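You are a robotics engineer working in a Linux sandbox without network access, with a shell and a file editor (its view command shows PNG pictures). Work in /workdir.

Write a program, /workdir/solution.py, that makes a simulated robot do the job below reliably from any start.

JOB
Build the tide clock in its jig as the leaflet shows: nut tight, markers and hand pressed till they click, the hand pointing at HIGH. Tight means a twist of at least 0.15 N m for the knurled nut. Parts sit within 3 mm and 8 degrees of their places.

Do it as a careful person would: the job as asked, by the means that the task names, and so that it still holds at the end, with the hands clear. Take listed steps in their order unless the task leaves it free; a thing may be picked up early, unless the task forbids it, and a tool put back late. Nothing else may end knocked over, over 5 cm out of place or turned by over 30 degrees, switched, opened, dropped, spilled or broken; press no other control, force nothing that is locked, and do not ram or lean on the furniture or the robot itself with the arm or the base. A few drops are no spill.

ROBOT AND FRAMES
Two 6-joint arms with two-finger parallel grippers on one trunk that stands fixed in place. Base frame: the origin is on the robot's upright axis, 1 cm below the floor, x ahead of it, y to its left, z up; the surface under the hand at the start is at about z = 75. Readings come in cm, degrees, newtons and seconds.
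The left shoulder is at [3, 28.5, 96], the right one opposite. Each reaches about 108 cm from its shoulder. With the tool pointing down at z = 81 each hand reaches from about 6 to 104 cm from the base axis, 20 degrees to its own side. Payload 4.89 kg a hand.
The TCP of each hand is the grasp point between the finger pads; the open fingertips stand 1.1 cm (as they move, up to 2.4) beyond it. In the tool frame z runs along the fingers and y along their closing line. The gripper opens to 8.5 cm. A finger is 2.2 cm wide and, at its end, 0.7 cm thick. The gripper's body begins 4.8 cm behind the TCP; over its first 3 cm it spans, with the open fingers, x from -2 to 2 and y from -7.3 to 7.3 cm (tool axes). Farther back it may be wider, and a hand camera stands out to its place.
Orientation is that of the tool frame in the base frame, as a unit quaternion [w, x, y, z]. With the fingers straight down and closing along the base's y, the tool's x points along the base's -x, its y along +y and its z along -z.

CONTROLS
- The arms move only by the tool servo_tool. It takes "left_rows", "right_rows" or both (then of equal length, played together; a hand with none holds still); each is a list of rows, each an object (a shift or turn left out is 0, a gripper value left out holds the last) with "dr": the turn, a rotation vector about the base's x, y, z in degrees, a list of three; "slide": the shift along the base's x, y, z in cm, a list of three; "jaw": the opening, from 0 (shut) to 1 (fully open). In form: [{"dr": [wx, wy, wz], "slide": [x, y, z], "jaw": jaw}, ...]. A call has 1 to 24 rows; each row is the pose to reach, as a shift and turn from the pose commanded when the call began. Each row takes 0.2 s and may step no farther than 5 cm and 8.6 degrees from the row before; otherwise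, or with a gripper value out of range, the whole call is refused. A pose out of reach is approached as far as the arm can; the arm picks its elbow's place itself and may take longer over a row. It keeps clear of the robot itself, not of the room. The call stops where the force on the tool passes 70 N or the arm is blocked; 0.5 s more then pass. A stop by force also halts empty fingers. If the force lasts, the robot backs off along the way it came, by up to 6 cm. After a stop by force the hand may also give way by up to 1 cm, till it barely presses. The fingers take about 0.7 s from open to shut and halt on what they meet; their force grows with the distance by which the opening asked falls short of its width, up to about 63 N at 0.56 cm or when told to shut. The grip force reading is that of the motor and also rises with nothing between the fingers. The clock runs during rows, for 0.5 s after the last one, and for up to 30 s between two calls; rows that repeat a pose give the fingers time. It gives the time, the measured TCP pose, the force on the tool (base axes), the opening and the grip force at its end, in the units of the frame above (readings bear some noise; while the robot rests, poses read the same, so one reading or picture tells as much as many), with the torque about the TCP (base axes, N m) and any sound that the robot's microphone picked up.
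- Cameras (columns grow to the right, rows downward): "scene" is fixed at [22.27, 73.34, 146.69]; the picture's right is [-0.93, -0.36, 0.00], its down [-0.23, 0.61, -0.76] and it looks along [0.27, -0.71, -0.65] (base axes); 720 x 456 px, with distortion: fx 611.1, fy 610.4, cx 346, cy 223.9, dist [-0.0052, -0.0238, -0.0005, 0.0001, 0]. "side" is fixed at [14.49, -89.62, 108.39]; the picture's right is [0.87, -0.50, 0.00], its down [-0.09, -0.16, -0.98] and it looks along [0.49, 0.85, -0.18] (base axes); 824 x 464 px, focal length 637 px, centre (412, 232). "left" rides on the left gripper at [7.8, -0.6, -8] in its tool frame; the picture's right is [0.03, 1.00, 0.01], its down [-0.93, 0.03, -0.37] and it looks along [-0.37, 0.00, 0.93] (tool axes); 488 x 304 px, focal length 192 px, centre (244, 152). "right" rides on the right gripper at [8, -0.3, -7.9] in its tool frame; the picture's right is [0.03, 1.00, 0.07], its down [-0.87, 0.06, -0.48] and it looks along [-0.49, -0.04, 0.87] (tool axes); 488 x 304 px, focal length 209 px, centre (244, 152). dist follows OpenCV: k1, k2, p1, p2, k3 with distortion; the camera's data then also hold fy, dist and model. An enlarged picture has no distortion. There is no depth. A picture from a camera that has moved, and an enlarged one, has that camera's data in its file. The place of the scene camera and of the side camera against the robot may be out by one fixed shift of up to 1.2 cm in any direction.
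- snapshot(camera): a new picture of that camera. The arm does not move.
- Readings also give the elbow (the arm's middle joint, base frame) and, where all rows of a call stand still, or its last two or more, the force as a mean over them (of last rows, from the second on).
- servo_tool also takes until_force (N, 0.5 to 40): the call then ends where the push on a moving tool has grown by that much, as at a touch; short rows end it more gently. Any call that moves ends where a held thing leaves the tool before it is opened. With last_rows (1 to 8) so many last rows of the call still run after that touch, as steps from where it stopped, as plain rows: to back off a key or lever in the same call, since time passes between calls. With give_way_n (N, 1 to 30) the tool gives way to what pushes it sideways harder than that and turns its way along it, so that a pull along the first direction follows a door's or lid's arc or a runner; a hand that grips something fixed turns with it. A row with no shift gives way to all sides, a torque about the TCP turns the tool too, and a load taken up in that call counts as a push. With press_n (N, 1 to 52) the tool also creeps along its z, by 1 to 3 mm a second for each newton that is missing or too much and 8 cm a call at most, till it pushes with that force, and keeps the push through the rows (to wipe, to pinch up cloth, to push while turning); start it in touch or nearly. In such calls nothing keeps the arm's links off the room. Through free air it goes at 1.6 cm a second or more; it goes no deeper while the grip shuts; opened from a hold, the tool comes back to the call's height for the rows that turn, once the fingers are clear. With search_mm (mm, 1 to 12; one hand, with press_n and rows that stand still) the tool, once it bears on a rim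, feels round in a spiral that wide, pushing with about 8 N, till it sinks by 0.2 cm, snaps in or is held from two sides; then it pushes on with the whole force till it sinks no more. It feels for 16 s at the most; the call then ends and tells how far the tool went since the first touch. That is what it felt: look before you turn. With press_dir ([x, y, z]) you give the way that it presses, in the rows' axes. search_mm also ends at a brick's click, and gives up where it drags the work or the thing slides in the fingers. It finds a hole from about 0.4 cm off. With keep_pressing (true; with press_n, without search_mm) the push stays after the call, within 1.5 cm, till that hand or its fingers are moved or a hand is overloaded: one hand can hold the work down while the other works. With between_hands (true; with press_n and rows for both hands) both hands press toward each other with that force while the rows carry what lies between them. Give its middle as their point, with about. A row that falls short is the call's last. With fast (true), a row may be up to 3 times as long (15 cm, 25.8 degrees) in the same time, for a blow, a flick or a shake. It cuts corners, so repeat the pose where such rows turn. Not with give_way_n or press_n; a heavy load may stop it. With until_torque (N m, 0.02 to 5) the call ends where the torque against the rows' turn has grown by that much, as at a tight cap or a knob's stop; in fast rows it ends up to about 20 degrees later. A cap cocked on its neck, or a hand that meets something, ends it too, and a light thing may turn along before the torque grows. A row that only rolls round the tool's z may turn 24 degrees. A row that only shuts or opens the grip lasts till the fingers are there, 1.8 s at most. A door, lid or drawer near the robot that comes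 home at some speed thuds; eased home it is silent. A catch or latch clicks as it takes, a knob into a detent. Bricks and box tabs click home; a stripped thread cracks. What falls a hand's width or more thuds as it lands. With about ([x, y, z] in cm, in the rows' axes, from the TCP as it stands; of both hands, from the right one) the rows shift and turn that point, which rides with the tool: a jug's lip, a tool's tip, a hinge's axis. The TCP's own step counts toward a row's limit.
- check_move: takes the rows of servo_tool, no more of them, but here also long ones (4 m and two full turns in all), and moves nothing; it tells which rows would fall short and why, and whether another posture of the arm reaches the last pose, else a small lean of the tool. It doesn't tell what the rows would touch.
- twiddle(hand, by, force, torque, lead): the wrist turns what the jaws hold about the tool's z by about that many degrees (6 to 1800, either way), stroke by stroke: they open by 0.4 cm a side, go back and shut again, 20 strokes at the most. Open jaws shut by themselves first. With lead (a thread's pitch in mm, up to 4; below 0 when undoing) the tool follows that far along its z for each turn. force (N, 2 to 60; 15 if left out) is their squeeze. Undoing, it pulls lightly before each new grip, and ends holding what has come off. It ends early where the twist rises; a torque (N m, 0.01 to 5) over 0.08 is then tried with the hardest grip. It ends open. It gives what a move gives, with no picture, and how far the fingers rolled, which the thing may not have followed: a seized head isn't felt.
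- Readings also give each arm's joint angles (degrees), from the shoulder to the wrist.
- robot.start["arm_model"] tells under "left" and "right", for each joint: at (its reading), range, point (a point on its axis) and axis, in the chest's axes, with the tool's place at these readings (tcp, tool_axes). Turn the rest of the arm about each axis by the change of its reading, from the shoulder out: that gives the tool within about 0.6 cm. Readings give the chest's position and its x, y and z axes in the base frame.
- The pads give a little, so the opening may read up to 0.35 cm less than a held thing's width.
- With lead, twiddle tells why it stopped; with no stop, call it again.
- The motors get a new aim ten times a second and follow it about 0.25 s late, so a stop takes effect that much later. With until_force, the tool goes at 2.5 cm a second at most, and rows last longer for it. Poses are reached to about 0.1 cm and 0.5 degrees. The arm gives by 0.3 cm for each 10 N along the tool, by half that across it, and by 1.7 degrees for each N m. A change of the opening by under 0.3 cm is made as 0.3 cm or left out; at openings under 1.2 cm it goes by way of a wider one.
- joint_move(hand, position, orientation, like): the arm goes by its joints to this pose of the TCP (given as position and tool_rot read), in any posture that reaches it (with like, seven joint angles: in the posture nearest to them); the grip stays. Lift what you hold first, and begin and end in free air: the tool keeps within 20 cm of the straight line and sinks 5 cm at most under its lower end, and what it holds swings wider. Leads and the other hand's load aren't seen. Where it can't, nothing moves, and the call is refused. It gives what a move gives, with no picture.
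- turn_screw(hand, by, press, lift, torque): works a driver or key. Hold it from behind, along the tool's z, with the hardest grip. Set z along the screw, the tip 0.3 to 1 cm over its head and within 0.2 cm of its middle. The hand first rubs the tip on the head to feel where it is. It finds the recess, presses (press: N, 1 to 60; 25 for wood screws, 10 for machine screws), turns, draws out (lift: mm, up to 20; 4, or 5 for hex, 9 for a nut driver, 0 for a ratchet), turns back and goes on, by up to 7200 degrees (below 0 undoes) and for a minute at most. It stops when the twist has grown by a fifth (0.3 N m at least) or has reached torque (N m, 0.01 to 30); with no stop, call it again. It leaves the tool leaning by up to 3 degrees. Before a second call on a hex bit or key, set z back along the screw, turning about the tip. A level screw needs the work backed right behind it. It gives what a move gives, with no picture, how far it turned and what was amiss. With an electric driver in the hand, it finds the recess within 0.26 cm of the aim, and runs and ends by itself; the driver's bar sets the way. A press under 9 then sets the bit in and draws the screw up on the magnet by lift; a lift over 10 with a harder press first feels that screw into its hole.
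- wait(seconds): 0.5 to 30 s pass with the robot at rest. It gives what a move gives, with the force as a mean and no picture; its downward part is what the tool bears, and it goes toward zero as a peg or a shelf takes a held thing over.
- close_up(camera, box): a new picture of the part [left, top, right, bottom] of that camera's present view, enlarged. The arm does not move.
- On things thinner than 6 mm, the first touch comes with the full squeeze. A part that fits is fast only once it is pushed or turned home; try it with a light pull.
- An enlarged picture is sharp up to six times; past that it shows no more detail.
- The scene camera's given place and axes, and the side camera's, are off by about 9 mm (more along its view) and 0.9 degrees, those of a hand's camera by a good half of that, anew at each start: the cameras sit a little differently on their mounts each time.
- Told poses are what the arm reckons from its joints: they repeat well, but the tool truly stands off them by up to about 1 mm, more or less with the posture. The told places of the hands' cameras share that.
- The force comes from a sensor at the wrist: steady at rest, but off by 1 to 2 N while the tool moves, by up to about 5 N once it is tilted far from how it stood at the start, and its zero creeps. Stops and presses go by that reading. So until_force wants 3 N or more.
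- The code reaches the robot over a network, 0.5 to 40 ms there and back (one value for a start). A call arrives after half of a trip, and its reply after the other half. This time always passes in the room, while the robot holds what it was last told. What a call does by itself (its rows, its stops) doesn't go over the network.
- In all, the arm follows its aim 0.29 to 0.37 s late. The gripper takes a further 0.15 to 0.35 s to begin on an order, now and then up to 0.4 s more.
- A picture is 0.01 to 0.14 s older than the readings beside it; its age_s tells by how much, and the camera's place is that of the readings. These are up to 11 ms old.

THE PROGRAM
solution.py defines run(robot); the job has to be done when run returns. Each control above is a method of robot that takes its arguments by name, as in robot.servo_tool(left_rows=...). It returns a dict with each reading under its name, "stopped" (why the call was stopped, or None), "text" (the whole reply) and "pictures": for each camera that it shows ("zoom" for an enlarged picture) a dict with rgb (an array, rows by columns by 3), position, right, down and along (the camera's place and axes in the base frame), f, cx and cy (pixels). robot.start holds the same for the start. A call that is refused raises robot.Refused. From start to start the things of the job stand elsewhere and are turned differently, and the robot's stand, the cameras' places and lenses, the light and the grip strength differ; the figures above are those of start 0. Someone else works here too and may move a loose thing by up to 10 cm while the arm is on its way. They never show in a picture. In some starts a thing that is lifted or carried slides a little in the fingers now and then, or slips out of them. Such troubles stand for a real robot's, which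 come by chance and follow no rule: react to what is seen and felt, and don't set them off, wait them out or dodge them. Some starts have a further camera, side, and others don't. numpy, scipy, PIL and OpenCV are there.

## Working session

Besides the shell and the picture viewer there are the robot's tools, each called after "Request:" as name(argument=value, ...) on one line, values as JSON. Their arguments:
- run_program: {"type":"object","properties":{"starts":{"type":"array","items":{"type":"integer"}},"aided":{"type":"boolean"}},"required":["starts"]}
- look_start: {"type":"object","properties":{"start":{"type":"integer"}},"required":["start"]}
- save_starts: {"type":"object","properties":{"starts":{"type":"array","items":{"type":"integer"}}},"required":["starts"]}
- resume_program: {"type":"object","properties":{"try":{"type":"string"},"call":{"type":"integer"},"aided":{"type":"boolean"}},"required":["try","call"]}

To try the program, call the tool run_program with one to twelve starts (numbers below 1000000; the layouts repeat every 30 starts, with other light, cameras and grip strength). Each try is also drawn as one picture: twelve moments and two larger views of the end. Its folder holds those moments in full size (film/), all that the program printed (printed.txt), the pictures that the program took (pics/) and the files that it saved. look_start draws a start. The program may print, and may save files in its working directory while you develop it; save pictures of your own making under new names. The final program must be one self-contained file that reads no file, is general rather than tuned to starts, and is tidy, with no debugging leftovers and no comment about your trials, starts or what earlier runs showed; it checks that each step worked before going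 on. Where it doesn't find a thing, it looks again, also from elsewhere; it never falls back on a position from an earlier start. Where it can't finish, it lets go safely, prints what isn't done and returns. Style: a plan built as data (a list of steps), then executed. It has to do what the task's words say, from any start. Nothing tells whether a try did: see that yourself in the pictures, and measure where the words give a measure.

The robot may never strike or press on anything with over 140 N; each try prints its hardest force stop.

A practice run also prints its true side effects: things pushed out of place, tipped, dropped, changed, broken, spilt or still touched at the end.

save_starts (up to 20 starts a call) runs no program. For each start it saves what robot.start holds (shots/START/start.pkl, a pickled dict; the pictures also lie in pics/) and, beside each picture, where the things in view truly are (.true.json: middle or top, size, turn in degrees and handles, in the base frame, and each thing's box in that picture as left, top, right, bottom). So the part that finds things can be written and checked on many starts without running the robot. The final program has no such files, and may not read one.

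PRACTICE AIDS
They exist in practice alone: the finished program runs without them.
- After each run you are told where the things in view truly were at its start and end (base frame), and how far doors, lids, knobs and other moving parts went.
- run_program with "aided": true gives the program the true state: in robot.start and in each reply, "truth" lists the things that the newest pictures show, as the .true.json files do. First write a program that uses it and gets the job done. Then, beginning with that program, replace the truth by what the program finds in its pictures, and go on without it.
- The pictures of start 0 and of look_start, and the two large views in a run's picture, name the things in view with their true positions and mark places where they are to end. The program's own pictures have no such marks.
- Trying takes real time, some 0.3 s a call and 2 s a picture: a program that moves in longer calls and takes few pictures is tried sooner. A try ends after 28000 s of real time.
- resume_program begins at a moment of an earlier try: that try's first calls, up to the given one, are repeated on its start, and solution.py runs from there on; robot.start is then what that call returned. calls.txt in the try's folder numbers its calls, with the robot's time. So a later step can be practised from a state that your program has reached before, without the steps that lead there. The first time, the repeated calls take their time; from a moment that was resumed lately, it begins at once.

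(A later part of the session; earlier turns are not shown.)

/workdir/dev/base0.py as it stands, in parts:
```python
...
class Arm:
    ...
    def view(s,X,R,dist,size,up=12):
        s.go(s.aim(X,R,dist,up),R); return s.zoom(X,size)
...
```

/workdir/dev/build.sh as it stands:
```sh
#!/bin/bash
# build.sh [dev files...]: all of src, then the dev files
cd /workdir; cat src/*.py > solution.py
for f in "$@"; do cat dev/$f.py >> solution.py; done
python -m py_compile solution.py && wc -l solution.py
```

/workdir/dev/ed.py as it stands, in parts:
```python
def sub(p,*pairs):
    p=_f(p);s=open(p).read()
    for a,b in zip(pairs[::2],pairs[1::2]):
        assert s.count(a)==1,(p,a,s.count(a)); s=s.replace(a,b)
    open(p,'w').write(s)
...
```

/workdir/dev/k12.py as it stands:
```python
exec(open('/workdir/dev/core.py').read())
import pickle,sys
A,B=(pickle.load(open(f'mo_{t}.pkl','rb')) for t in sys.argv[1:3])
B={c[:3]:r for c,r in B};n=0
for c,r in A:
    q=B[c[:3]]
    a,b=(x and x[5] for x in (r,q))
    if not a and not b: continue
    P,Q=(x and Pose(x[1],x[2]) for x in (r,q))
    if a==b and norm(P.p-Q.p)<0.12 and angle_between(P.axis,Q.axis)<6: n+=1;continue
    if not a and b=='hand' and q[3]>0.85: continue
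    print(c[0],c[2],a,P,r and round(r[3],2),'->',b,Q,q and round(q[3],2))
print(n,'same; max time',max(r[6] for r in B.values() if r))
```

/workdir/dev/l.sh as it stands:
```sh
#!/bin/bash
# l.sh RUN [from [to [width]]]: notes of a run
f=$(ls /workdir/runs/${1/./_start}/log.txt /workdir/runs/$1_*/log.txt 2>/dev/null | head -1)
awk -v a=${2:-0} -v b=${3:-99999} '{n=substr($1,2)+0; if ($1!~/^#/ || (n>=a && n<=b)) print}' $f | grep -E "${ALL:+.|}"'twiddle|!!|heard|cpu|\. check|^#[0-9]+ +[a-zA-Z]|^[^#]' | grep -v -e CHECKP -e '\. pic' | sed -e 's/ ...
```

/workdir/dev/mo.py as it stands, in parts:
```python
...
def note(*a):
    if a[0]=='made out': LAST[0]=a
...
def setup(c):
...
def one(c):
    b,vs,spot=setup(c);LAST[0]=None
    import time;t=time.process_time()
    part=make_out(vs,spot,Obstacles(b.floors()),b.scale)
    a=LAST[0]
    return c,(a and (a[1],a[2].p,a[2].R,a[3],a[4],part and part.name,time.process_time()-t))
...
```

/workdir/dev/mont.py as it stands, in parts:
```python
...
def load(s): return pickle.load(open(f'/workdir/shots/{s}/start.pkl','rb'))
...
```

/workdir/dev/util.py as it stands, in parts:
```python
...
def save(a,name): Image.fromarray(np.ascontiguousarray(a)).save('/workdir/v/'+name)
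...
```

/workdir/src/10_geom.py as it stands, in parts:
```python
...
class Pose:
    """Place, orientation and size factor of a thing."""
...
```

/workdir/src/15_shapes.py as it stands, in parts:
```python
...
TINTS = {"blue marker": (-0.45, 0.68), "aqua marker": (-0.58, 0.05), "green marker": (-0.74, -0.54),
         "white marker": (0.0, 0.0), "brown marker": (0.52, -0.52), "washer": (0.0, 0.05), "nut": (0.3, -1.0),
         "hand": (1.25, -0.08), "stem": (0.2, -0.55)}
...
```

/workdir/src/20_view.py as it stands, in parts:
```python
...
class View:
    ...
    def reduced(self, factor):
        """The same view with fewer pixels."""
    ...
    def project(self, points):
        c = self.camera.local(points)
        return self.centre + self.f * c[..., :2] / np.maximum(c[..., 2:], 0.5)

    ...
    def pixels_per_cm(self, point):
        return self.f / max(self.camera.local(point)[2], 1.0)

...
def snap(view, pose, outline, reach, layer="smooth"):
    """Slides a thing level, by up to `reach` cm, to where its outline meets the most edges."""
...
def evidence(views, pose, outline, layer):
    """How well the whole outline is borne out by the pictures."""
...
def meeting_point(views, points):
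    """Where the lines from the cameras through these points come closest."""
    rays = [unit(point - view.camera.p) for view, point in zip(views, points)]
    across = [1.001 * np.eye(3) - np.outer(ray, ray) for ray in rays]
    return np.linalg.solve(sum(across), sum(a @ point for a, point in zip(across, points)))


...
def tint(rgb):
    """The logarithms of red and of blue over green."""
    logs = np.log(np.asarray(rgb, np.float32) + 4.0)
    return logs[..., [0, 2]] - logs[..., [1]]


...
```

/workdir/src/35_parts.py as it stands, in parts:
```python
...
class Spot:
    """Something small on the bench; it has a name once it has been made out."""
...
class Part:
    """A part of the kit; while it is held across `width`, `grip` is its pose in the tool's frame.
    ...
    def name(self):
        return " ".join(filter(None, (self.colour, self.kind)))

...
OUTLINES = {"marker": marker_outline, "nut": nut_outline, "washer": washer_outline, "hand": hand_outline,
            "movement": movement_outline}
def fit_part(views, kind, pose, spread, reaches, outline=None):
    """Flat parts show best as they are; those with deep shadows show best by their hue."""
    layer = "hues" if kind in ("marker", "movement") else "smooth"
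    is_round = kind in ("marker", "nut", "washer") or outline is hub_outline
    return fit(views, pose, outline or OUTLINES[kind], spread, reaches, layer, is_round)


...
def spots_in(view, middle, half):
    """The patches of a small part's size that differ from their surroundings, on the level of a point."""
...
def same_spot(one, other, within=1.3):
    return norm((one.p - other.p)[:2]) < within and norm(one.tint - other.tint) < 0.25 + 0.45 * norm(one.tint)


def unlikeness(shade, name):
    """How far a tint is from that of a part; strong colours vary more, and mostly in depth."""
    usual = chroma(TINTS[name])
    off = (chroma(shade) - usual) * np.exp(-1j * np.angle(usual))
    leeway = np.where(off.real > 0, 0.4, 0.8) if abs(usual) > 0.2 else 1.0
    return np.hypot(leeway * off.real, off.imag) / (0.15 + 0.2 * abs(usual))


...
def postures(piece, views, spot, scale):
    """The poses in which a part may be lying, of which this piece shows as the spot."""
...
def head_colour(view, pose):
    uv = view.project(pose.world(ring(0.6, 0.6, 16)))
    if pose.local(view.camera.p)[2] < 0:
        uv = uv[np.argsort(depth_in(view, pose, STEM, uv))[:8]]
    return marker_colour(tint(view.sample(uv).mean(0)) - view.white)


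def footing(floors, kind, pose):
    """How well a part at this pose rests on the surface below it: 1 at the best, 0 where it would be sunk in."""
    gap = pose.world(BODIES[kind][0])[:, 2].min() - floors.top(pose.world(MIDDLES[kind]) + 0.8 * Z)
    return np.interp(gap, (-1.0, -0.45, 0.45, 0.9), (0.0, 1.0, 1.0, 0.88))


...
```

```bash
cd /workdir/dev && cat > q2.py <<'E'
exec(open('/workdir/dev/mo.py').read().split("if __name__")[0])
R=pickle.load(open('mo_b0.pkl','rb'))
ims=[]
for c,r in R:
    if c[:3] in(('046.260', 418, 421),('046.260', 430, 433),('046.260', 436, 439),('046.110', 494, 497)):
        b,vs,spot=setup(c)
        print(c,spot.p,b.table,{n:round(float(unlikeness(spot.tint,n)),2) for n in TINTS})
        for v in vs:
            S=spots_in(v,spot.p,1.8)
            print('   ',[(s.p.round(2),s.tint.round(2),round(float(s.strength),2)) for s in S])
            im=np.clip(v.rgb,0,255).astype(np.uint8)
            for s in S: cv2.circle(im,tuple(v.project(s.p).round().astype(int)),3,(255,0,255),-1)
            cv2.circle(im,tuple(v.project(spot.p).round().astype(int)),2,(255,255,0),-1)
            ims.append(im)
save(np.vstack([np.hstack([cv2.resize(i,(420,262)) for i in ims[k::2]]) for k in (0,1)]),'m.png')
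E
OMP_NUM_THREADS=1 python q2.py
```

```text
('046.110', 494, 497, 'right', [-0.73, -0.61], 'marker', 0.446) [ 56.424 -14.835  74.303] 73.39674159784379 {'blue marker': 2.68, 'aqua marker': 1.88, 'green marker': 0.17, 'white marker': 3.27, 'brown marker': 2.76, 'washer': 3.2, 'nut': 2.49, 'hand': 3.05, 'stem': 2.46}
    [(array([ 54.8 , -13.63,  74.3 ]), array([-0.73,  0.04], dtype=float32), 0.75), (array([ 56.64, -15.24,  74.3 ]), array([-0.65, -0.61], dtype=float32), 0.52), (array([ 56.64, -15.25,  74.3 ]), array([-0.65, -0.61], dtype=float32), 0.52)]
    [(array([ 55.  , -14.01,  74.3 ]), array([-0.76,  0.04], dtype=float32), 0.72), (array([ 56.12, -14.74,  74.3 ]), array([-0.78, -0.6 ], dtype=float32), 0.56)]
('046.260', 418, 421, 'right', [-0.22, -0.33], 'marker', 0.453) [ 55.381 -15.037  74.451] 73.34306371708759 {'blue marker': 2.31, 'aqua marker': 1.72, 'green marker': 0.96, 'white marker': 1.67, 'brown marker': 1.86, 'washer': 1.8, 'nut': 1.72, 'hand': 2.26, 'stem': 1.47}
    [(array([ 55.28, -15.15,  74.45]), array([-0.23, -0.33], dtype=float32), 0.42), (array([ 55.28, -15.15,  74.45]), array([-0.23, -0.33], dtype=float32), 0.42), (array([ 55.46, -13.64,  74.45]), array([-0.45,  0.1 ], dtype=float32), 0.58)]
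    [(array([ 55.12, -15.08,  74.45]), array([-0.22, -0.32], dtype=float32), 0.38), (array([ 55.41, -13.39,  74.45]), array([-0.44,  0.1 ], dtype=float32), 0.62)]
('046.260', 430, 433, 'right', [-0.23, -0.32], 'marker', 0.472) [ 55.438 -15.044  74.479] 73.34306371708759 {'blue marker': 2.28, 'aqua marker': 1.68, 'green marker': 0.93, 'white marker': 1.65, 'brown marker': 1.89, 'washer': 1.77, 'nut': 1.76, 'hand': 2.28, 'stem': 1.51}
    [(array([ 55.28, -15.18,  74.48]), array([-0.22, -0.32], dtype=float32), 0.41), (array([ 55.3 , -15.17,  74.48]), array([-0.22, -0.32], dtype=float32), 0.41), (array([ 55.45, -13.65,  74.48]), array([-0.45,  0.1 ], dtype=float32), 0.57)]
    [(array([ 55.15, -15.09,  74.48]), array([-0.25, -0.32], dtype=float32), 0.39), (array([ 55.41, -13.41,  74.48]), array([-0.44,  0.1 ], dtype=float32), 0.64)]
('046.260', 436, 439, 'right', [-0.24, -0.31], 'marker', 0.349) [ 55.428 -15.047  74.361] 73.34306371708759 {'blue marker': 2.25, 'aqua marker': 1.63, 'green marker': 0.9, 'white marker': 1.63, 'brown marker': 1.93, 'washer': 1.74, 'nut': 1.8, 'hand': 2.31, 'stem': 1.55}
    [(array([ 55.18, -14.94,  74.36]), array([-0.24, -0.31], dtype=float32), 0.29)]
    [(array([ 55.42, -15.15,  74.36]), array([-0.22, -0.29], dtype=float32), 0.38), (array([ 55.56, -14.99,  74.36]), array([-0.22, -0.29], dtype=float32), 0.38), (array([ 55.49, -13.69,  74.36]), array([-0.45,  0.1 ], dtype=float32), 0.56)]
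```

View /workdir/v/m.png

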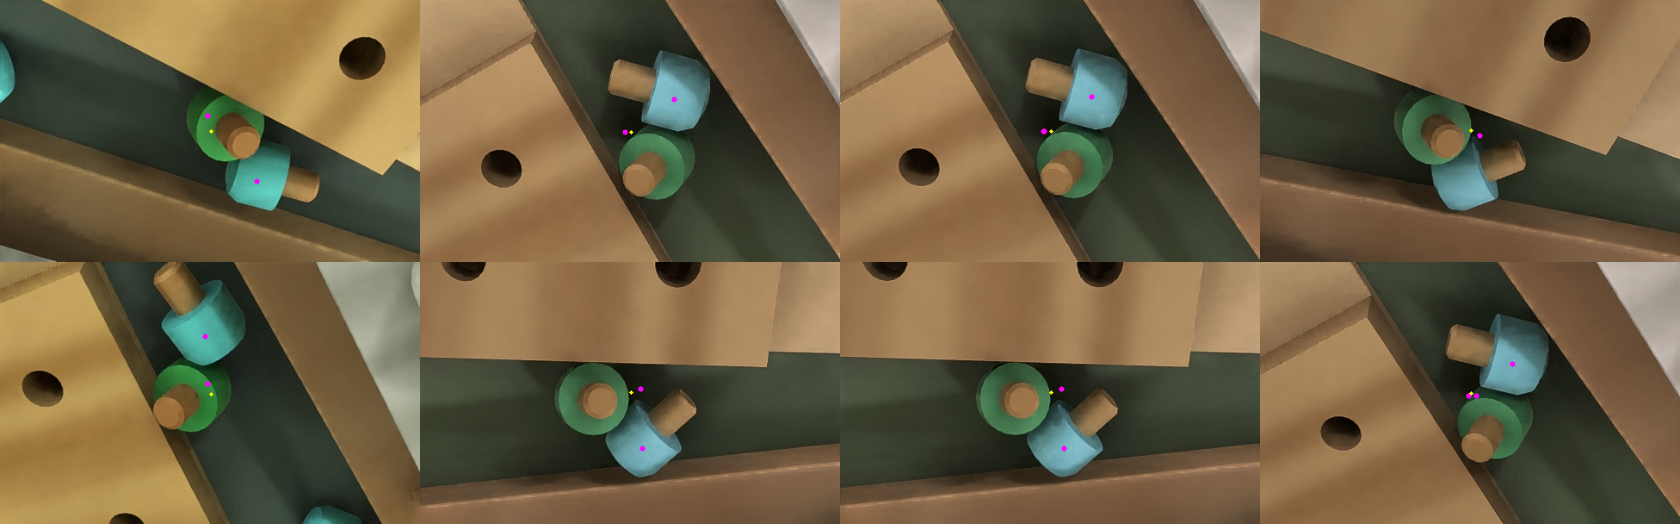

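```bash
cd /workdir/dev && cat ed.py && PYTHONPATH=. python - <<'E'
from ed import sub
sub(35,'(0, 65, 90, 120, 180))','(0, 65, 90, 120, 156, 180))',
'''def make_out(views, spot, floors, scale):
    """The small part that a spot turns out to be in close views, or None."""
    sightings = [min((seen for seen in spots_in(view, spot.p, 1.8) if same_spot(spot, seen, 2.5)), default=spot,
                     key=lambda seen: norm(seen.p - spot.p) - 3 * seen.strength) for view in views]
    if all(seen is spot for seen in sightings):
        spot.strength = min(spot.strength, 0.2)
    places, shades = zip(*((seen.p, seen.tint) for seen in sightings))
    seen = Spot(meeting_point(views, places), np.mean(shades, 0), spot.strength)
    coarse = [view.reduced(max(1, round(view.pixels_per_cm(seen.p) / 20))) for view in views]
    spread, fits = (0.3, 0.3, 0.3, 15, 15, 15, 0), []
    for piece in {name.split()[-1] for name in TINTS if unlikeness(seen.tint, name) < 1.5}:
        kind = "marker" if piece == "stem" else piece
        for guess in postures(piece, views, seen, scale):
            pose, share = fit_part(coarse, kind, guess, spread, (5, 3, 2))
            score = evidence(coarse, pose, OUTLINES[kind], "hues") * share ** 0.5 * footing(floors, kind, pose)
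            fits.append((score, kind, pose))
    if not fits:
        return None
''','''def best_posture(views, guesses, floors, reach):
    """The kind and pose, within reach of one of the guesses, that fit best, and the share of the outline seen."""
    coarse = [view.reduced(max(1, round(view.pixels_per_cm(guesses[0][1].p) / 20))) for view in views]
    spread, fits = (0.3, 0.3, 0.3, 15, 15, 15, 0), []
    for kind, guess in guesses:
        if reach:
            places = [snap(view, guess, OUTLINES[kind], reach, "hues")[0].p for view in coarse]
            guess = Pose(meeting_point(coarse, places), guess.R, guess.s)
        pose, share = fit_part(coarse, kind, guess, spread, (5, 3, 2))
        score = evidence(coarse, pose, OUTLINES[kind], "hues") * share ** 0.5 * footing(floors, kind, pose)
        fits.append((score, kind, pose))
''',
'''    note("made out", kind, pose, share, seen.tint)
    if share < 0.64 - 0.07 * spot.vain_looks:
        return None
    return Part(kind, pose, head_colour(views[0], pose) if kind == "marker" else None)
''','''    return kind, pose, share


def make_out(views, spot, floors, scale):
    """The small part that a spot turns out to be in close views, or else one that shows clearly beside it, or None."""
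    sightings = [min((seen for seen in spots_in(view, spot.p, 1.8) if same_spot(spot, seen, 2.5)), default=spot,
                     key=lambda seen: norm(seen.p - spot.p) - 3 * seen.strength) for view in views]
    if all(seen is spot for seen in sightings):
        spot.strength = min(spot.strength, 0.2)
    places, shades = zip(*((seen.p, seen.tint) for seen in sightings))
    seen = Spot(meeting_point(views, places), np.mean(shades, 0), spot.strength)
    guesses = [(piece.replace("stem", "marker"), pose)
               for piece in {name.split()[-1] for name in TINTS if unlikeness(seen.tint, name) < 1.5}
               for pose in postures(piece, views, seen, scale)]
    for reach, least in ((0.0, 0.64 - 0.07 * spot.vain_looks), (1.0, 0.7)) if guesses else ():
        kind, pose, share = best_posture(views, guesses, floors, reach)
        note("made out", kind, pose, share, seen.tint)
        if share >= least:
            return Part(kind, pose, head_colour(views[0], pose) if kind == "marker" else None)
    return None
''')
E
cat > q1.py <<'E'
exec(open('/workdir/dev/mo.py').read().split("if __name__")[0])
R=pickle.load(open('mo_b0.pkl','rb'))
for c,r in R:
    if c[0] in('046.110','046.260') and r and norm(r[1][:2]-[56,-15.2])<1.1 and not r[5]:
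        _,q=one(c)
        print(c[:3],c[4],Pose(r[1],r[2]),round(r[3],2),'->',Pose(q[1],q[2]),round(q[3],2),q[5],round(q[6],1))
E
OMP_NUM_THREADS=1 python q1.py
```

```text
def sub(p,*pairs):
    p=_f(p);s=open(p).read()
    for a,b in zip(pairs[::2],pairs[1::2]):
        assert s.count(a)==1,(p,a,s.count(a)); s=s.replace(a,b)
    open(p,'w').write(s)
def cut(p,a,b,new=''):
    p=_f(p);s=open(p).read();i=s.index(a);j=s.index(b,i+1) if b else len(s);open(p,'w').write(s[:i]+new+s[j:])
def _f(p):
    import glob
    return glob.glob(f'/workdir/src/{p}*')[0] if isinstance(p,int) or p[0].isdigit() else '/workdir/'+p
('046.110', 485, 488) [-0.66, -0.58] <[ 56.14 -14.88  73.68] axis-108.6 tilt22.4> 0.56 -> <[ 55.97 -15.33  74.78] axis34.2 tilt157.5> 0.91 green marker 0.7
('046.110', 494, 497) [-0.73, -0.61] <[ 56.22 -14.34  74.23] axis-83.4 tilt123.0> 0.28 -> <[ 55.98 -15.32  74.79] axis30.4 tilt158.2> 0.83 green marker 2.2
('046.110', 535, 538) [-0.65, -0.59] <[ 56.14 -14.93  73.76] axis-107.6 tilt21.1> 0.57 -> <[ 55.99 -15.33  74.8 ] axis33.6 tilt157.7> 0.92 green marker 0.7
('046.110', 544, 547) [-0.73, -0.61] <[ 56.22 -14.34  74.22] axis-80.8 tilt121.9> 0.29 -> <[ 55.98 -15.32  74.79] axis30.7 tilt158.2> 0.83 green marker 2.1
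('046.110', 556, 559) [-0.68, -0.59] <[ 56.03 -15.27  73.84] yaw0.3 tilt0.0> 0.63 -> <[ 55.98 -15.34  74.77] axis35.3 tilt157.3> 0.91 green marker 0.7
('046.110', 562, 565) [-0.72, -0.6] <[ 56.22 -15.    74.43] yaw-180.0 tilt178.2> 0.31 -> <[ 55.97 -15.34  74.79] axis30.3 tilt157.8> 0.84 green marker 0.7
('046.110', 595, 598) [-0.64, -0.59] <[ 56.15 -14.95  73.79] axis-108.3 tilt22.4> 0.62 -> <[ 55.99 -15.35  74.75] axis34.3 tilt157.4> 0.92 green marker 0.7
('046.110', 604, 607) [-0.72, -0.6] <[ 56.15 -15.4   74.25] axis79.6 tilt140.7> 0.46 -> <[ 56.   -15.33  74.78] axis30.8 tilt157.6> 0.87 green marker 0.6
('046.110', 644, 647) [-0.65, -0.58] <[ 56.39 -15.55  73.91] axis129.8 tilt54.3> 0.55 -> <[ 55.97 -15.34  74.82] axis34.4 tilt157.6> 0.92 green marker 0.6
('046.110', 653, 656) [-0.7, -0.59] <[ 56.31 -14.19  73.92] axis-95.5 tilt90.0> 0.26 -> <[ 55.98 -15.32  74.76] axis33.6 tilt157.4> 0.86 green marker 0.6
('046.110', 693, 696) [-0.65, -0.58] <[ 55.96 -15.33  74.53] axis57.8 tilt145.4> 0.47 -> <[ 55.99 -15.33  74.77] axis34.6 tilt157.5> 0.87 green marker 0.7
('046.110', 702, 705) [-0.74, -0.61] <[ 56.19 -14.37  74.19] axis-84.4 tilt121.8> 0.32 -> <[ 55.98 -15.36  74.79] axis31.5 tilt157.7> 0.85 green marker 2.1
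('046.110', 714, 717) [-0.69, -0.59] <[ 56.07 -15.08  73.34] yaw0.1 tilt0.0> 0.55 -> <[ 55.99 -15.32  74.7 ] axis35.4 tilt157.3> 0.92 green marker 0.7
('046.110', 720, 723) [-0.71, -0.6] <[ 56.23 -14.99  74.4 ] yaw-180.0 tilt177.9> 0.31 -> <[ 55.99 -15.33  74.79] axis30.3 tilt157.8> 0.84 green marker 0.6
('046.110', 755, 758) [-0.67, -0.59] <[ 55.98 -15.33  74.6 ] axis73.0 tilt151.5> 0.6 -> <[ 55.97 -15.33  74.79] axis35.0 tilt157.6> 0.91 green marker 0.6
('046.110', 764, 767) [-0.76, -0.61] <[ 56.23 -14.38  74.2 ] axis-79.2 tilt120.2> 0.28 -> <[ 55.97 -15.35  74.8 ] axis32.4 tilt157.6> 0.86 green marker 2.1
('046.260', 418, 421) [-0.22, -0.33] <[ 55.76 -15.19  74.57] axis7.6 tilt90.0> 0.46 -> <[ 56.34 -15.21  74.87] axis44.8 tilt158.4> 0.93 green marker 4.3
('046.260', 430, 433) [-0.23, -0.32] <[ 55.9  -14.99  74.18] axis-161.6 tilt54.5> 0.35 -> <[ 56.34 -15.22  74.9 ] axis45.0 tilt158.5> 0.94 green marker 2.2
('046.260', 436, 439) [-0.24, -0.31] <[ 55.85 -15.16  75.06] axis-173.7 tilt119.9> 0.35 -> <[ 54.83 -13.92  74.27] axis32.8 tilt90.0> 0.93 aqua marker 2.2
('046.260', 476, 479) [-0.22, -0.32] <[ 55.86 -15.22  74.91] axis178.5 tilt105.6> 0.31 -> <[ 56.34 -15.21  74.9 ] axis45.6 tilt158.3> 0.94 green marker 2.2
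('046.260', 512, 515) [-0.23, -0.32] <[ 55.74 -15.17  74.65] axis5.6 tilt90.0> 0.45 -> <[ 56.33 -15.21  74.92] axis45.1 tilt158.6> 0.93 green marker 4.3
('046.260', 518, 521) [-0.21, -0.31] <[ 55.83 -15.15  75.08] axis-177.2 tilt120.9> 0.37 -> <[ 56.29 -15.17  74.9 ] axis55.5 tilt156.7> 0.68 None 2.2
('046.260', 584, 587) [-0.22, -0.32] <[ 55.72 -15.16  74.76] axis2.2 tilt99.2> 0.44 -> <[ 56.34 -15.22  74.89] axis45.1 tilt158.3> 0.94 green marker 4.3
('046.260', 590, 593) [-0.22, -0.3] <[ 55.81 -15.32  74.97] axis156.9 tilt131.2> 0.36 -> <[ 56.35 -15.22  74.86] axis42.7 tilt158.5> 0.87 green marker 2.1
('046.260', 626, 629) [-0.22, -0.32] <[ 55.78 -15.21  74.6 ] axis8.6 tilt90.0> 0.48 -> <[ 56.35 -15.22  74.9 ] axis44.4 tilt158.5> 0.94 green marker 4.2
('046.260', 632, 635) [-0.22, -0.3] <[ 55.83 -15.13  75.01] axis-169.6 tilt114.9> 0.32 -> <[ 56.31 -15.17  74.92] axis57.7 tilt156.4> 0.68 None 2.2
('046.260', 697, 700) [-0.22, -0.34] <[ 55.86 -15.23  74.85] axis178.3 tilt106.4> 0.31 -> <[ 56.34 -15.21  74.85] axis44.7 tilt158.3> 0.96 green marker 2.3
('046.260', 703, 706) [-0.22, -0.31] <[ 55.78 -15.3   74.98] axis158.3 tilt128.9> 0.34 -> <[ 54.84 -13.91  74.28] axis32.9 tilt90.0> 0.94 aqua marker 2.3
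('046.260', 737, 740) [-0.21, -0.32] <[ 55.79 -15.22  74.61] axis9.2 tilt90.0> 0.46 -> <[ 56.35 -15.22  74.9 ] axis44.6 tilt158.4> 0.95 green marker 4.2
('046.260', 743, 746) [-0.22, -0.31] <[ 56.08 -14.79  74.39] axis-0.5 tilt142.6> 0.46 -> <[ 54.82 -13.91  74.3 ] axis32.8 tilt90.0> 0.92 aqua marker 4.2
('046.260', 773, 776) [-0.22, -0.32] <[ 55.88 -15.21  74.94] axis174.3 tilt90.0> 0.27 -> <[ 56.35 -15.23  74.87] axis45.1 tilt158.3> 0.95 green marker 2.2
('046.260', 779, 782) [-0.21, -0.31] <[ 55.83 -15.15  75.07] axis-175.0 tilt119.6> 0.35 -> <[ 56.28 -15.15  74.91] axis60.8 tilt155.9> 0.64 None 2.1
```

```bash
cd /workdir/dev && PYTHONPATH=. python - <<'E'
from ed import sub
sub(50,'''            if not part:
                gone, spot.name, spot.vain_looks = spot.name, None, spot.vain_looks + 1
                if gone:
''','''            known, spot.name, spot.vain_looks = spot.name, None, spot.vain_looks + 1
            if not part:
                if known:
''')
E
(time OMP_NUM_THREADS=1 timeout 575 python mo.py b1 30) 2>&1 | tail -5
```

```text
828

real	9m8.942s
user	17m52.607s
sys	0m8.729s
```

```bash
cd /workdir/dev && python k12.py b0 b1 | grep -v -e "^046.110" -e "^046.260" | cut -c1-190
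```

```text
030.69 455 None <[ 69.93 -28.65  74.65] axis157.5 tilt118.8> 0.27 -> green marker <[ 69.53 -30.61  73.99] axis83.8 tilt90.0> 0.98
033.45 429 None <[ 42.66 -10.78  78.38] axis-8.1 tilt90.0> 0.38 -> brown marker <[43.26 -9.5  78.74] axis102.0 tilt90.0> 0.82
035.61 356 None <[ 59.66 -12.09  80.07] axis151.3 tilt47.5> 0.53 -> white marker <[ 59.22 -11.83  80.27] yaw-0.0 tilt0.0> 0.72
035.69 608 None <[ 53.82 -10.6   74.04] axis-158.4 tilt90.0> 0.62 -> green marker <[ 53.32 -10.83  74.51] yaw89.8 tilt180.0> 1.0
036.80 399 green marker <[ 56.93 -14.19  73.7 ] axis-166.3 tilt58.7> 0.67 -> green marker <[ 56.42 -14.09  74.79] axis-115.8 tilt157.8> 1.0
036.80 411 green marker <[ 56.91 -14.18  73.6 ] axis-165.6 tilt54.3> 0.67 -> green marker <[ 56.43 -14.08  74.75] axis-115.7 tilt157.4> 0.99
036.80 423 None <[ 56.9  -14.2   73.69] axis-165.8 tilt54.2> 0.62 -> green marker <[ 56.41 -14.1   74.81] axis-114.6 tilt158.0> 0.99
036.80 463 None <[ 56.34 -13.65  74.15] axis-92.2 tilt90.0> 0.58 -> green marker <[ 56.42 -14.11  74.82] axis-114.9 tilt158.5> 1.0
036.80 490 green marker <[ 56.91 -14.19  73.69] axis-164.2 tilt55.8> 0.67 -> green marker <[ 56.42 -14.1   74.84] axis-114.6 tilt157.8> 1.0
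039.89 401 None <[ 44.34 -19.49  74.34] axis28.3 tilt112.3> 0.19 -> aqua marker <[ 43.86 -20.13  74.01] axis104.7 tilt90.0> 0.98
039.90 299 None <[ 50.71 -22.49  75.94] axis-10.0 tilt90.8> 0.56 -> green marker <[ 52.11 -22.75  76.17] axis22.3 tilt90.0> 0.81
046.170 463 None <[ 56.28 -15.4   74.79] axis53.2 tilt151.7> 0.55 -> green marker <[ 56.26 -15.43  74.83] axis35.2 tilt158.0> 0.93
046.170 543 None <[49.42 -3.52 78.12] axis-78.0 tilt54.4> 0.56 -> green marker <[49.5  -3.94 78.99] yaw119.9 tilt170.3> 1.0
046.170 552 None <[50.16 -4.16 77.93] axis170.0 tilt57.0> 0.55 -> green marker <[49.5  -3.94 79.02] yaw61.1 tilt170.8> 1.0
046.350 434 None <[ 56.82 -14.18  75.91] axis-174.5 tilt60.2> 0.4 -> green marker <[ 57.37 -14.44  74.87] yaw29.9 tilt180.0> 0.99
046.350 440 None <[ 56.82 -14.07  74.9 ] axis147.0 tilt101.2> 0.34 -> green marker <[ 57.39 -14.43  74.84] yaw-0.1 tilt180.0> 1.0
046.470 398 None <[ 56.44 -14.68  74.72] axis-147.7 tilt141.9> 0.53 -> green marker <[ 56.53 -14.61  74.87] yaw29.4 tilt180.0> 0.96
668 same; max time 5.927867927000001
```

```bash
cd /workdir && dev/l.sh 046.170 430 600 | grep -v "stands marker" | cut -c1-200; grep -n "" src/70_job* | sed -n 1,260p | cut -d: -f2-
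```

```text
#438 stands washer [0.1 0.04 0. ] 0.514
#446 dial measured left <[56.23 -0.79 77.65] yaw-4.9 tilt0.3> 0.740
#463 made out marker <[ 56.28 -15.41 74.79] axis53 tilt151.7> 0.560 [-0.55 -0.47]
#469 made out marker <[ 62.75 -14.19 74.25] axis-157 tilt90.0> 0.982 [-0.55 0.06]
#475 made out marker <[ 53.62 -13.52 74.23] axis-94 tilt90.0> 0.962 [-0.56 0.06]
#484 made out marker <[ 62.77 -14.19 74.24] axis-157 tilt90.0> 0.987 [-0.55 0.06]
#490 made out marker <[ 53.61 -13.54 74.25] axis-94 tilt90.0> 0.916 [-0.56 0.06]
#496 made out marker <[ 71.06 -28.48 74.28] axis116 tilt90.0> 1.000 [-0.55 0.06]
#505 made out marker <[ 71.06 -28.46 74.3 ] axis116 tilt90.0> 1.000 [ 0.12 -0.33]
#514 headstand 0.674 <[ 56.27 -15.28 75.03] yaw180.0 tilt175.6> 0.430
#514 made out marker <[ 56.46 -15.12 74.09] axis-147 tilt20.7> 0.674 [-0.56 -0.47]
#517 take green marker <[ 56.46 -15.12 74.09] axis-147 tilt20.7> right <[ 56.24 -15.43 76.84] axis73 tilt165.0> 48.644 2.936 True 19.386
#519 gripped 1.680 1.836
#522 bring green marker <[49.4 -3.53 80.54] yaw-83.5 tilt178.9>
#523 regauge green marker [-0.03 -0.07 0.44] 0.970 0.741
#523 seat [ 0.01 0.01 -0. ] 0.372
#530 felt [0. 0. 0.] [-0.08 -0.05 0. ] 0.203 -0.250 [-0.6 0.3 9.3]
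#536 pressed 0.911
#537 SETBACK press the green marker in at 5 o'clock Setback('the green marker did not click') fit_marker press_home
#543 made out marker <[49.42 -3.52 78.12] axis-78 tilt54.3> 0.558 [-0.63 -0.48]
#546 stands washer [ 0. -0.06 0. ] 0.459
#552 made out marker <[50.16 -4.16 77.94] axis170 tilt57.0> 0.547 [-0.65 -0.5 ]
#566 made out marker <[49.51 -3.95 79.05] yaw-179.7 tilt170.1> 0.925 [-0.57 -0.46]
#566 . cpu 4.301
#568 take green marker <[49.51 -3.95 79.05] yaw-179.7 tilt170.1> left <[50.39 -5.51 79.83] axis120 tilt120.0> 1.158 2.936 True 0.000
#569 stands green marker [ 0.07 -0.06 0. ] 0.980
#571 gripped 1.790 1.836
#575 lay down green marker <[44.06 20.28 74.32] axis60 tilt86.1>
#585 made out marker <[44.17 20.37 74.21] axis60 tilt90.0> 0.873 [-0.7 -0.53]
#589 take green marker <[44.17 20.37 74.21] axis60 tilt90.0> left <[45.15 22.04 75.93] axis-120 tilt142.0> 11.249 2.936 True 0.000
#591 gripped 1.770 1.836
#594 bring green marker <[50.6 -5.3 79.6] axis130 tilt128.1>
#595 regauge green marker [-0.02 0.05 -0.02] 0.994 1.000
#595 seat [0.03 0.01 0. ] 0.318
#599 felt [0. 0. 0.] [0. 0. 0.] 0.369 0.341 [-0.2 0. 0.4]
# ---------------------------------------------------------------- the steps of the job

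NUT_START, NUT_TORQUE, THREAD_PITCH = 0.85, 0.25, 1.0   # cm over the dial's face, N m, mm
HAND_LOOSE, HAND_SEAT = 1.57, 1.17                      # cm over the dial's face
HARDEST_PRESS = 58.0
ATTEMPTS = 7

Step = collections.namedtuple("Step", "title action arguments", defaults=[()])


def fit_movement(bench):
    part = bring(bench, "movement", None)
    let_go(bench.arm)
    views = from_two_sides(bench, bench.arm, bench.jig.p + 2 * Z, 22, 13)
    part.pose, share = fit(views, part.pose, movement_outline, (0.3, 0.3, 0.3, 3, 3, 3, 0), (8, 4, 2, 2), "hues")
    off = bench.jig.holding(part.pose)
    note("movement sits", off, share)
    if share < 0.4 or norm(off.p[:2]) > 0.35 or off.p[2] > 0.3 or norm(turn_between(np.eye(3), off.R)) > 4:
        raise Setback("the movement does not sit in the jig's pocket")
    part.fitted = True


def fit_dial(bench):
    seat = Pose(bench.jig.world(Z * (CASE_HEIGHT + DIAL_THICK)), bench.jig.R, bench.scale)
    seat.p[:2] = (seat.p[:2] + bench.parts[0].pose.world(Z * THREAD_TOP)[:2]) / 2
    for _ in range(7):
        bench.park(bench.right)
        bench.arm = bench.left
        try:
            measure_dial(bench, bench.left)
        except Setback:
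            find_dial(bench, bench.left)
            measure_dial(bench, bench.left)
        note("dial off", seat.holding(bench.dial))
        if norm(bench.dial.p - seat.p) < 0.3 and norm(turn_between(bench.dial.R, seat.R)) < 2.5:
            return
        move = next_dial_move(bench, seat)
        if move:
            move_dial(bench, *move)
        else:
            coax_dial(bench)
    raise Setback("the dial does not lie in the jig")


def waiting(bench, name):
    """The part of this name that stands at its seat and is not yet made fast, if there is one."""
    return next((part for part in bench.parts if part.name == name and not part.fitted), None)


def set_in(bench, name, place):
    """Sets a part loosely at its place on the dial, unless it is there already."""
    part = waiting(bench, name)
    if not part:
        part = bring(bench, name, place)
        let_go(bench.arm)
    part.pose = part.seat = bench.seat(place)
    return part


def fit_washer(bench):
    part = set_in(bench, "washer", np.zeros(3))
    if not stands_there(bench.look(bench.arm, part.middle, 19, 6, Z - 0.3 * X), part, 0.45):
        raise Setback("the washer does not lie on the dial")
    part.fitted = True


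def feel_nut(arm):
    """The height of the nut's top, felt with the fingers on either side of the spindle."""
    arm.shift(1.5 * Z, stride=0.8)
    arm.set_jaws(1.35)
    arm.shift(-1.5 * Z, stride=0.2, until_force=4)
    top = arm.pose.world(pad_rim(arm.opening))[:, 2].min()
    note("nut top", top - arm.dial.p[2] - arm.dial.s * (WASHER_THICK + NUT_THICK))
    arm.shift(3 * Z, stride=0.8)
    return top


def fit_nut(bench):
    part = waiting(bench, "nut") or bring(bench, "nut", Z * NUT_START)
    arm, height = bench.arm, NUT_START
    R = tool(arm.aim.yaw + 180)
    if not arm.held:
        bench.travel(arm, pinch(bench.dial.world(4 * Z), R, 0.25, 2 * NUT_RADIUS))
    arm.held = part.grip = None
    part.pose = part.seat = bench.seat(Z * WASHER_THICK)
    for _ in range(7):
        arm.go(pinch(bench.dial.world(Z * (height + 0.48)), R, 0.25, 2 * NUT_RADIUS), stride=0.25,
               opening=2 * NUT_RADIUS + 0.9)
        reply = bench.rig.call("twiddle", hand=arm.side, by=1800, force=20, torque=NUT_TORQUE, lead=THREAD_PITCH)
        arm.aim, height = arm.pose, max(WASHER_THICK, height - 0.3)
        arm.set_jaws(2 * NUT_RADIUS + 0.9)
        if "torque asked" in str(reply["stopped"]):
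            break
    else:
        raise Setback("the nut does not come tight")
    if feel_nut(arm) > part.pose.world(Z * NUT_THICK)[2] + 0.4:
        raise Setback("the nut is not down on the washer")
    bench.left.dial = bench.right.dial = None
    measure_dial(bench, arm)
    part.fitted = True


def push_till_click(rig, arm, part):
    """Presses down harder and harder till the part has clicked, and eases off again."""
    start = arm.pose
    unloaded = arm.force[2] - 25 * (start.p[2] - arm.aim.p[2])
    while rig.clicks == part.clicks and arm.force[2] - unloaded < HARDEST_PRESS and start.p[2] - arm.pose.p[2] < 1.0:
        if not arm.shift(-0.3 * Z):
            break
    arm.go(Pose(np.r_[arm.aim.p[:2], arm.pose.p[2]], arm.aim.R), stride=0.8)


def press_home(bench, part, height, travel):
    """Presses a part home with the shut fingers, unless it has clicked already or has more than `travel` to go."""
    rig, arm, top = bench.rig, bench.arm, part.pose.world(Z * height)
    if rig.clicks == part.clicks:
        if bench.touch(arm, top, part) < top[2] + travel:
            note("proud", arm.pose.world(pad_rim(0.0))[:, 2].min() - top[2])
            push_till_click(rig, arm, part)
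        note("pressed", arm.pose.world(pad_rim(0.0))[:, 2].min() - top[2])
        arm.shift(3 * Z)
    if rig.clicks == part.clicks:
        part.seat = None
        raise Setback("the %s did not click" % part.name)
    part.fitted = True


def fit_marker(bench, hour, colour):
    press_home(bench, set_in(bench, colour + " marker", HOURS[hour]), HEAD_HEIGHT, 0.6)


def hand_error(bench, view):
    """The angle from HIGH to where the hand on the spindle points."""
    seat, along = bench.seat(Z * HAND_SEAT), np.linspace(2.2, 4.6, 12)[:, None]
    reddest = max(ring(1.0, 0.0, 180), key=lambda way: tint_at(view, seat.world(along * way + 0.2 * Z)) @ [1.0, 0.2])
    fits = (fit_part([view], "hand", seat.spun(spin), (0.1, 0.1, 0, 0, 0, 5, 0), (8, 4, 2, 2))
            for spin in (0, heading(reddest)))
    hand, share = max(fits, key=lambda found: found[1])
    note("hand", seat.holding(hand), share)
    if share < 0.6:
        raise Setback("the hand is not seen on the spindle")
    return wrap(hand.yaw - seat.yaw)


def grip_on_spindle(bench, arm, middle, radius, sides):
    """Grips the round part whose middle has this pose, with the tool turned from it by one of these angles."""
    width = 2 * radius * bench.scale
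    poses = [pinch(middle.p, tool(middle.yaw + side), 0.3, width) for side in sides]
    pose = bench.hover(arm, [pose for pose in poses if abs(arm.roll(pose)) < 140], 2.8, width + 1.2)
    arm.go(pose, stride=0.25)
    arm.set_jaws(0.0)
    if abs(arm.opening - width) > 0.35:
        raise Setback("the part on the spindle was not gripped")


def leave_spindle(arm):
    arm.set_jaws(arm.opening + 1.2)
    arm.shift(3 * Z, stride=0.8)


def aim_hand(bench, arm, part):
    """Turns the gripped hand till the camera shows it pointing at HIGH."""
    for _ in range(4):
        error = hand_error(bench, arm.picture(part.pose.p, 10))
        if abs(error) < 1.5:
            return
        arm.go(Pose(arm.aim.p, turn(-error * Z) @ arm.aim.R), sweep=3.0)
        part.pose = part.seat = bench.seat(Z * HAND_SEAT)
    raise Setback("the hand could not be aimed")


def fit_hand(bench):
    """Sets the hand on loosely, aims it and presses it home without letting go, for it cannot be turned later."""
    part, seat = set_in(bench, "hand", Z * HAND_LOOSE), bench.seat(Z * HAND_SEAT)
    arm = bench.arm
    part.pose = part.seat = seat.spun(hand_error(bench, bench.look(arm, seat.p, 19, 14, Z - 0.1 * X)))
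    if bench.rig.clicks == part.clicks:
        grip_on_spindle(bench, arm, part.pose.shifted(0.8 * bench.scale * Z), HUB_RADIUS, (90, -90, 60, -60))
        aim_hand(bench, arm, part)
        push_till_click(bench.rig, arm, part)
        leave_spindle(arm)
    press_home(bench, part, HUB_HEIGHT, 0.75)


def settle_clock(bench):
    """Feels whether the clock is right down in the jig; if not, it is set in anew by its nut."""
    arm, hand = bench.arm, bench.parts[-1]
    top = hand.pose.world(Z * HUB_HEIGHT)
    proud = bench.touch(arm, top, hand) - top[2]
    note("hub top", proud)
    arm.shift(3 * Z)
    if proud > 0.27:
        raised = bench.dial.shifted(proud * Z)
        grip_on_spindle(bench, arm, raised.shifted(0.66 * Z), NUT_RADIUS, (0, 180))
        feel_in(bench.rig, {arm: arm.pose.holding(raised)}, bench.dial, POCKET_HEIGHT, 0.1, -0.25)
        leave_spindle(arm)
        raise Setback("the clock does not lie right down in the jig")


def inspect(bench, markers):
    """Checks in a last look that every marker and the hand are as the leaflet shows."""
    view = bench.look(bench.arm, bench.dial.p, 26, 20, Z - 0.1 * X)
    for hour, colour in markers:
        if marker_colour(tint_at(view, bench.dial.world(HOURS[hour] + ring(0.5, 1.3, 12)))) != colour:
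            raise Setback("the marker at %d o'clock is not %s" % (hour or 12, colour))
    if abs(hand_error(bench, view)) > 7:
        raise Setback("the hand does not point at HIGH")


def is_at_seat(bench, part):
    if part.kind in ("marker", "hand") and bench.rig.clicks > part.clicks:
        return True
    view, seated = bench.look(bench.arm, part.seat.p, 22, 9), Part(part.kind, part.seat)
    return stands_there(view, seated) and unlikeness(tint_at(view, seated.middle + ring(0.62)), part.name) < 1.4


def free_hand(bench, arm):
    """Lays down what the hand carries, or else opens it and lifts it off the work."""
    part = arm.held
    if part and arm.opening > part.width - 0.35:
        arm.shift(Z * np.clip(bench.table + 12 - arm.pose.p[2], 0, 4), stride=0.8)
        lay_down(bench, arm)
        return
    if part:
        part.pose = arm.pose.carrying(part.grip)
        arm.held = part.grip = None
    if arm.pose.p[2] < bench.table + 12:
        arm.set_jaws(arm.opening + 0.6)
        arm.shift(4 * Z, stride=0.8)
        arm.aim = arm.pose


def recover(bench):
    """Frees the hands after a setback and drops what is no longer sure."""
    for arm in bench.rig.arms:
        free_hand(bench, arm)
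    for part in [part for part in bench.parts if not part.fitted]:
        if part.seat and part.name in TINTS and is_at_seat(bench, part):
            part.pose = part.seat
        else:
            forget(bench, part)


def assembly(marker_steps):
    """The leaflet's steps in their order."""
    markers = [marker for step in marker_steps for marker in step]
    return [Step("set the movement into the jig", fit_movement),
            Step("lay the dial over the movement", fit_dial),
            Step("look over the small parts", look_over_parts),
            Step("put the washer on", fit_washer),
            Step("screw the nut tight", fit_nut),
            *(Step("press the %s marker in at %d o'clock" % (colour, hour or 12), fit_marker, (hour, colour))
              for hour, colour in markers),
            Step("press the hand on, pointing at HIGH", fit_hand),
            Step("check that the clock lies in the jig", settle_clock),
            Step("check the finished clock", inspect, (markers,))]


def persist(bench, step):
    """Carries out one step, trying again after setbacks."""
```

```bash
cd /workdir && cat dev/res.sh; ls runs/046_start260/*.pkl; dev/res.sh 046_start110 12
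```

```text
#!/bin/bash
# res.sh RUNDIR K [STOP] [extra dev files]: build a program that resumes at step K
cd /workdir; f=$(ls runs/$1/ck_*_$2.pkl | tail -1); dev/build.sh trace full "${@:4}" >/dev/null
echo "_BLOB='$(base64 -w0 $f)'" >> solution.py; echo "_STOP=${3:-99}" >> solution.py; echo $f
runs/046_start260/ck_124_2.pkl
runs/046_start260/ck_163_3.pkl
runs/046_start260/ck_186_4.pkl
runs/046_start260/ck_225_5.pkl
runs/046_start260/ck_252_6.pkl
runs/046_start260/ck_281_7.pkl
runs/046_start260/ck_308_8.pkl
runs/046_start260/ck_339_9.pkl
runs/046_start260/ck_366_10.pkl
runs/046_start260/ck_385_11.pkl
runs/046_start260/ck_415_12.pkl
runs/046_start260/ck_47_0.pkl
runs/046_start260/ck_81_1.pkl
runs/046_start110/ck_433_12.pkl
```

Request:
resume_program(try="046_start110", call=433)

```text
start 110: the program ran to its end; ended at 1098 s after 268 calls; force stops 0; side effects: none; picture: runs/047_start110/film.png
truly, at the start (base frame, cm): clock movement middle [40.8, 26.2, 75.9], turned 60.0 degrees; tide dial middle [59.8, 24.0, 78.1], turned -95.0 degrees; dial washer middle [47.9, -17.1, 74.9], turned -35.0 degrees; sea glass marker middle [58.5, -19.4, 75.2], turned -116.0 degrees; sea glass marker middle [52.5, -22.7, 75.2], turned -163.0 degrees; sea glass marker middle [50.0, -39.8, 74.2], turned 162.0 degrees; sea glass marker middle [60.1, -42.0, 74.2], turned -109.0 degrees; sea glass marker middle [57.3, -23.9, 75.2], turned -161.0 degrees; sea glass marker middle [56.1, -15.3, 74.6], turned -98.0 degrees; sea glass marker middle [56.2, -28.5, 75.2], turned -134.0 degrees; sea glass marker middle [61.0, -29.7, 75.2], turned -124.0 degrees; sea glass marker middle [63.1, -14.6, 74.2], turned -60.0 degrees; sea glass marker middle [51.4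, -27.3, 75.2], turned 76.0 degrees; sea glass marker middle [54.4, -13.9, 74.2], turned -91.0 degrees; sea glass marker middle [71.0, -28.2, 74.2], turned -63.0 degrees; knurled nut middle [37.9, -23.3, 73.8], turned 110.0 degrees
truly, at the end (base frame, cm): clock movement middle [57.4, -1.0, 77.2], turned -95.0 degrees; tide dial middle [56.1, -0.8, 77.0], turned -95.0 degrees; dial washer middle [56.2, -0.8, 77.7], turned -28.0 degrees; sea glass marker middle [63.6, -1.4, 77.8], turned -121.0 degrees; sea glass marker middle [62.2, -5.1, 77.8], turned -124.0 degrees; sea glass marker middle [51.9, -6.9, 77.8], turned -151.0 degrees; sea glass marker middle [56.8, 6.6, 77.8], turned -155.0 degrees; sea glass marker middle [59.3, -7.5, 77.8], turned -136.0 degrees; sea glass marker middle [49.4, -3.9, 77.8], turned -80.0 degrees; sea glass marker middle [48.7, -0.1, 77.8], turned -139.0 degrees; sea glass marker middle [50.0, 3.5, 77.8], turned -81.0 degrees; sea glass marker middle [60.4, 5.3, 77.8], turned -170.0 degrees; sea glass marker middle [55.5, -8.2, 77.8], turned 71.0 degrees; sea glass marker middle [62.9, 2.3, 77.8], turned -65.0 degrees; sea glass marker middle [53.0, 6.0, 77.8], turned -4.0 degrees; knurled nut middle [56.2, -0.8, 78.3], turned -7.0 degrees
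DONE
```

```bash
cd /workdir && dev/l.sh 047.110 430 560 | grep -v "stands marker" | cut -c1-200; dev/res.sh 046_start260 12
```

```text
#433 STEP press the green marker in at 5 o'clock
#439 made out marker <[ 55.96 -15.33 74.8 ] axis34 tilt157.5> 0.909 [-0.66 -0.57]
#441 take green marker <[ 55.96 -15.33 74.8 ] axis34 tilt157.5> right <[ 56.17 -15.73 77.77] axis154 tilt150.0> -7.284 1.965 False 0.000
#442 stands green marker [ 0.01 -0. 0. ] 0.974
#444 gripped 0.870 0.865
#447 lay down green marker <[ 37.24 -11.18 74.46] axis110 tilt99.4>
#457 made out marker <[ 37.42 -11.4 74.22] axis96 tilt90.0> 1.000 [-0.87 -0.62]
#460 take green marker <[ 37.42 -11.4 74.22] axis96 tilt90.0> right <[37.2 -9.25 75.72] axis-84 tilt128.0> 8.810 2.939 True 0.000
#461 stands green marker [ 0.01 -0.01 0. ] 1.000
#463 gripped 1.770 1.839
#466 bring green marker <[48.06 -4.68 79.77] axis26 tilt141.8>
#467 regauge green marker [0.05 0.01 0.04] 0.979 0.881
#467 seat [-0.01 0.03 -0. ] 0.297
#472 felt [0. 0. 0.] [0. 0. 0.] 0.296 0.245 [ 0.4 -0.4 2.8]
#478 . t763.5 {'until_force': 4} R[49.45 -4.05 81.45] F[0.8 0.1 2.4] T[-0.01 0.07 0.01] w0.0 g47.5 {'stopped': 'stopped in row 14 (right hand): FORCE', 'heard': 'snap'}
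#478 proud -0.041
#479 pressed -0.031
#480 STEP press the aqua marker in at 7 o'clock
#483 take aqua marker <[ 60.98 -29.68 74.98] yaw0.0 tilt0.0> right <[ 60.98 -29.68 77.64] yaw180.0 tilt180.0> 7.549 2.939 True 0.000
#484 stands aqua marker [-0.01 -0.12 0. ] 1.000
#486 gripped 1.840 1.839
#489 bring aqua marker <[49.97 3.4 80.25] yaw-139.7 tilt179.8>
#490 regauge aqua marker [ 0.05 -0.01 0.04] 0.974 0.891
#490 seat [0.05 0. 0. ] 0.439
#496 felt [0. 0. 0.] [0. 0. 0.] 0.044 -0.229 [-0.4 0. 4.7]
#502 proud 0.079
#504 . t798.5 R[50.03 3.42 81.42] F[-1.5 -2.5 13.4] T[-0.09 0.16 0.01] w0.0 g49.2 {'heard': 'snap'}
#505 pressed -0.062
#506 STEP press the aqua marker in at 8 o'clock
#512 made out marker <[ 71.02 -28.41 74.2 ] axis117 tilt90.0> 0.996 [-0.68 0.05]
#515 take aqua marker <[ 71.02 -28.41 74.2 ] axis117 tilt90.0> right <[ 71.13 -28.63 76.03] axis117 tilt165.0> -1.375 2.939 True 0.000
#516 stands aqua marker [0.03 0. 0. ] 1.000
#518 gripped 1.840 1.839
#522 lay down aqua marker <[ 36.55 -19.15 74.32] axis-90 tilt87.1>
#532 made out marker <[ 36.66 -19.8 74.43] axis-39 tilt39.6> 0.412 [-0.65 0.05]
#532 made out marker <[ 36.76 -19.09 74.19] axis-90 tilt90.0> 0.975 [-0.65 0.05]
#535 take aqua marker <[ 36.76 -19.09 74.19] axis-90 tilt90.0> right <[ 36.77 -21.03 75.91] axis90 tilt142.0> 10.016 2.939 True 0.000
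#537 gripped 1.770 1.839
#540 bring aqua marker <[54.61 6.25 79.5 ] axis-169 tilt128.1>
#541 regauge aqua marker [0.06 0.03 0.05] 0.989 0.941
#541 seat [0. 0. 0.] 0.000
#545 felt [0. 0. 0.] [0. 0. 0.] 0.472 0.382 [-0.5 0.3 2.2]
#551 proud 0.080
#554 . t881.9 R[52.98 5.96 81.43] F[-3.2 -2.9 18.9] T[-0.14 0.15 0.02] w0.0 g49.0 {'heard': 'snap'}
#555 pressed -0.030
#556 STEP press the aqua marker in at 10 o'clock
runs/046_start260/ck_415_12.pkl
```

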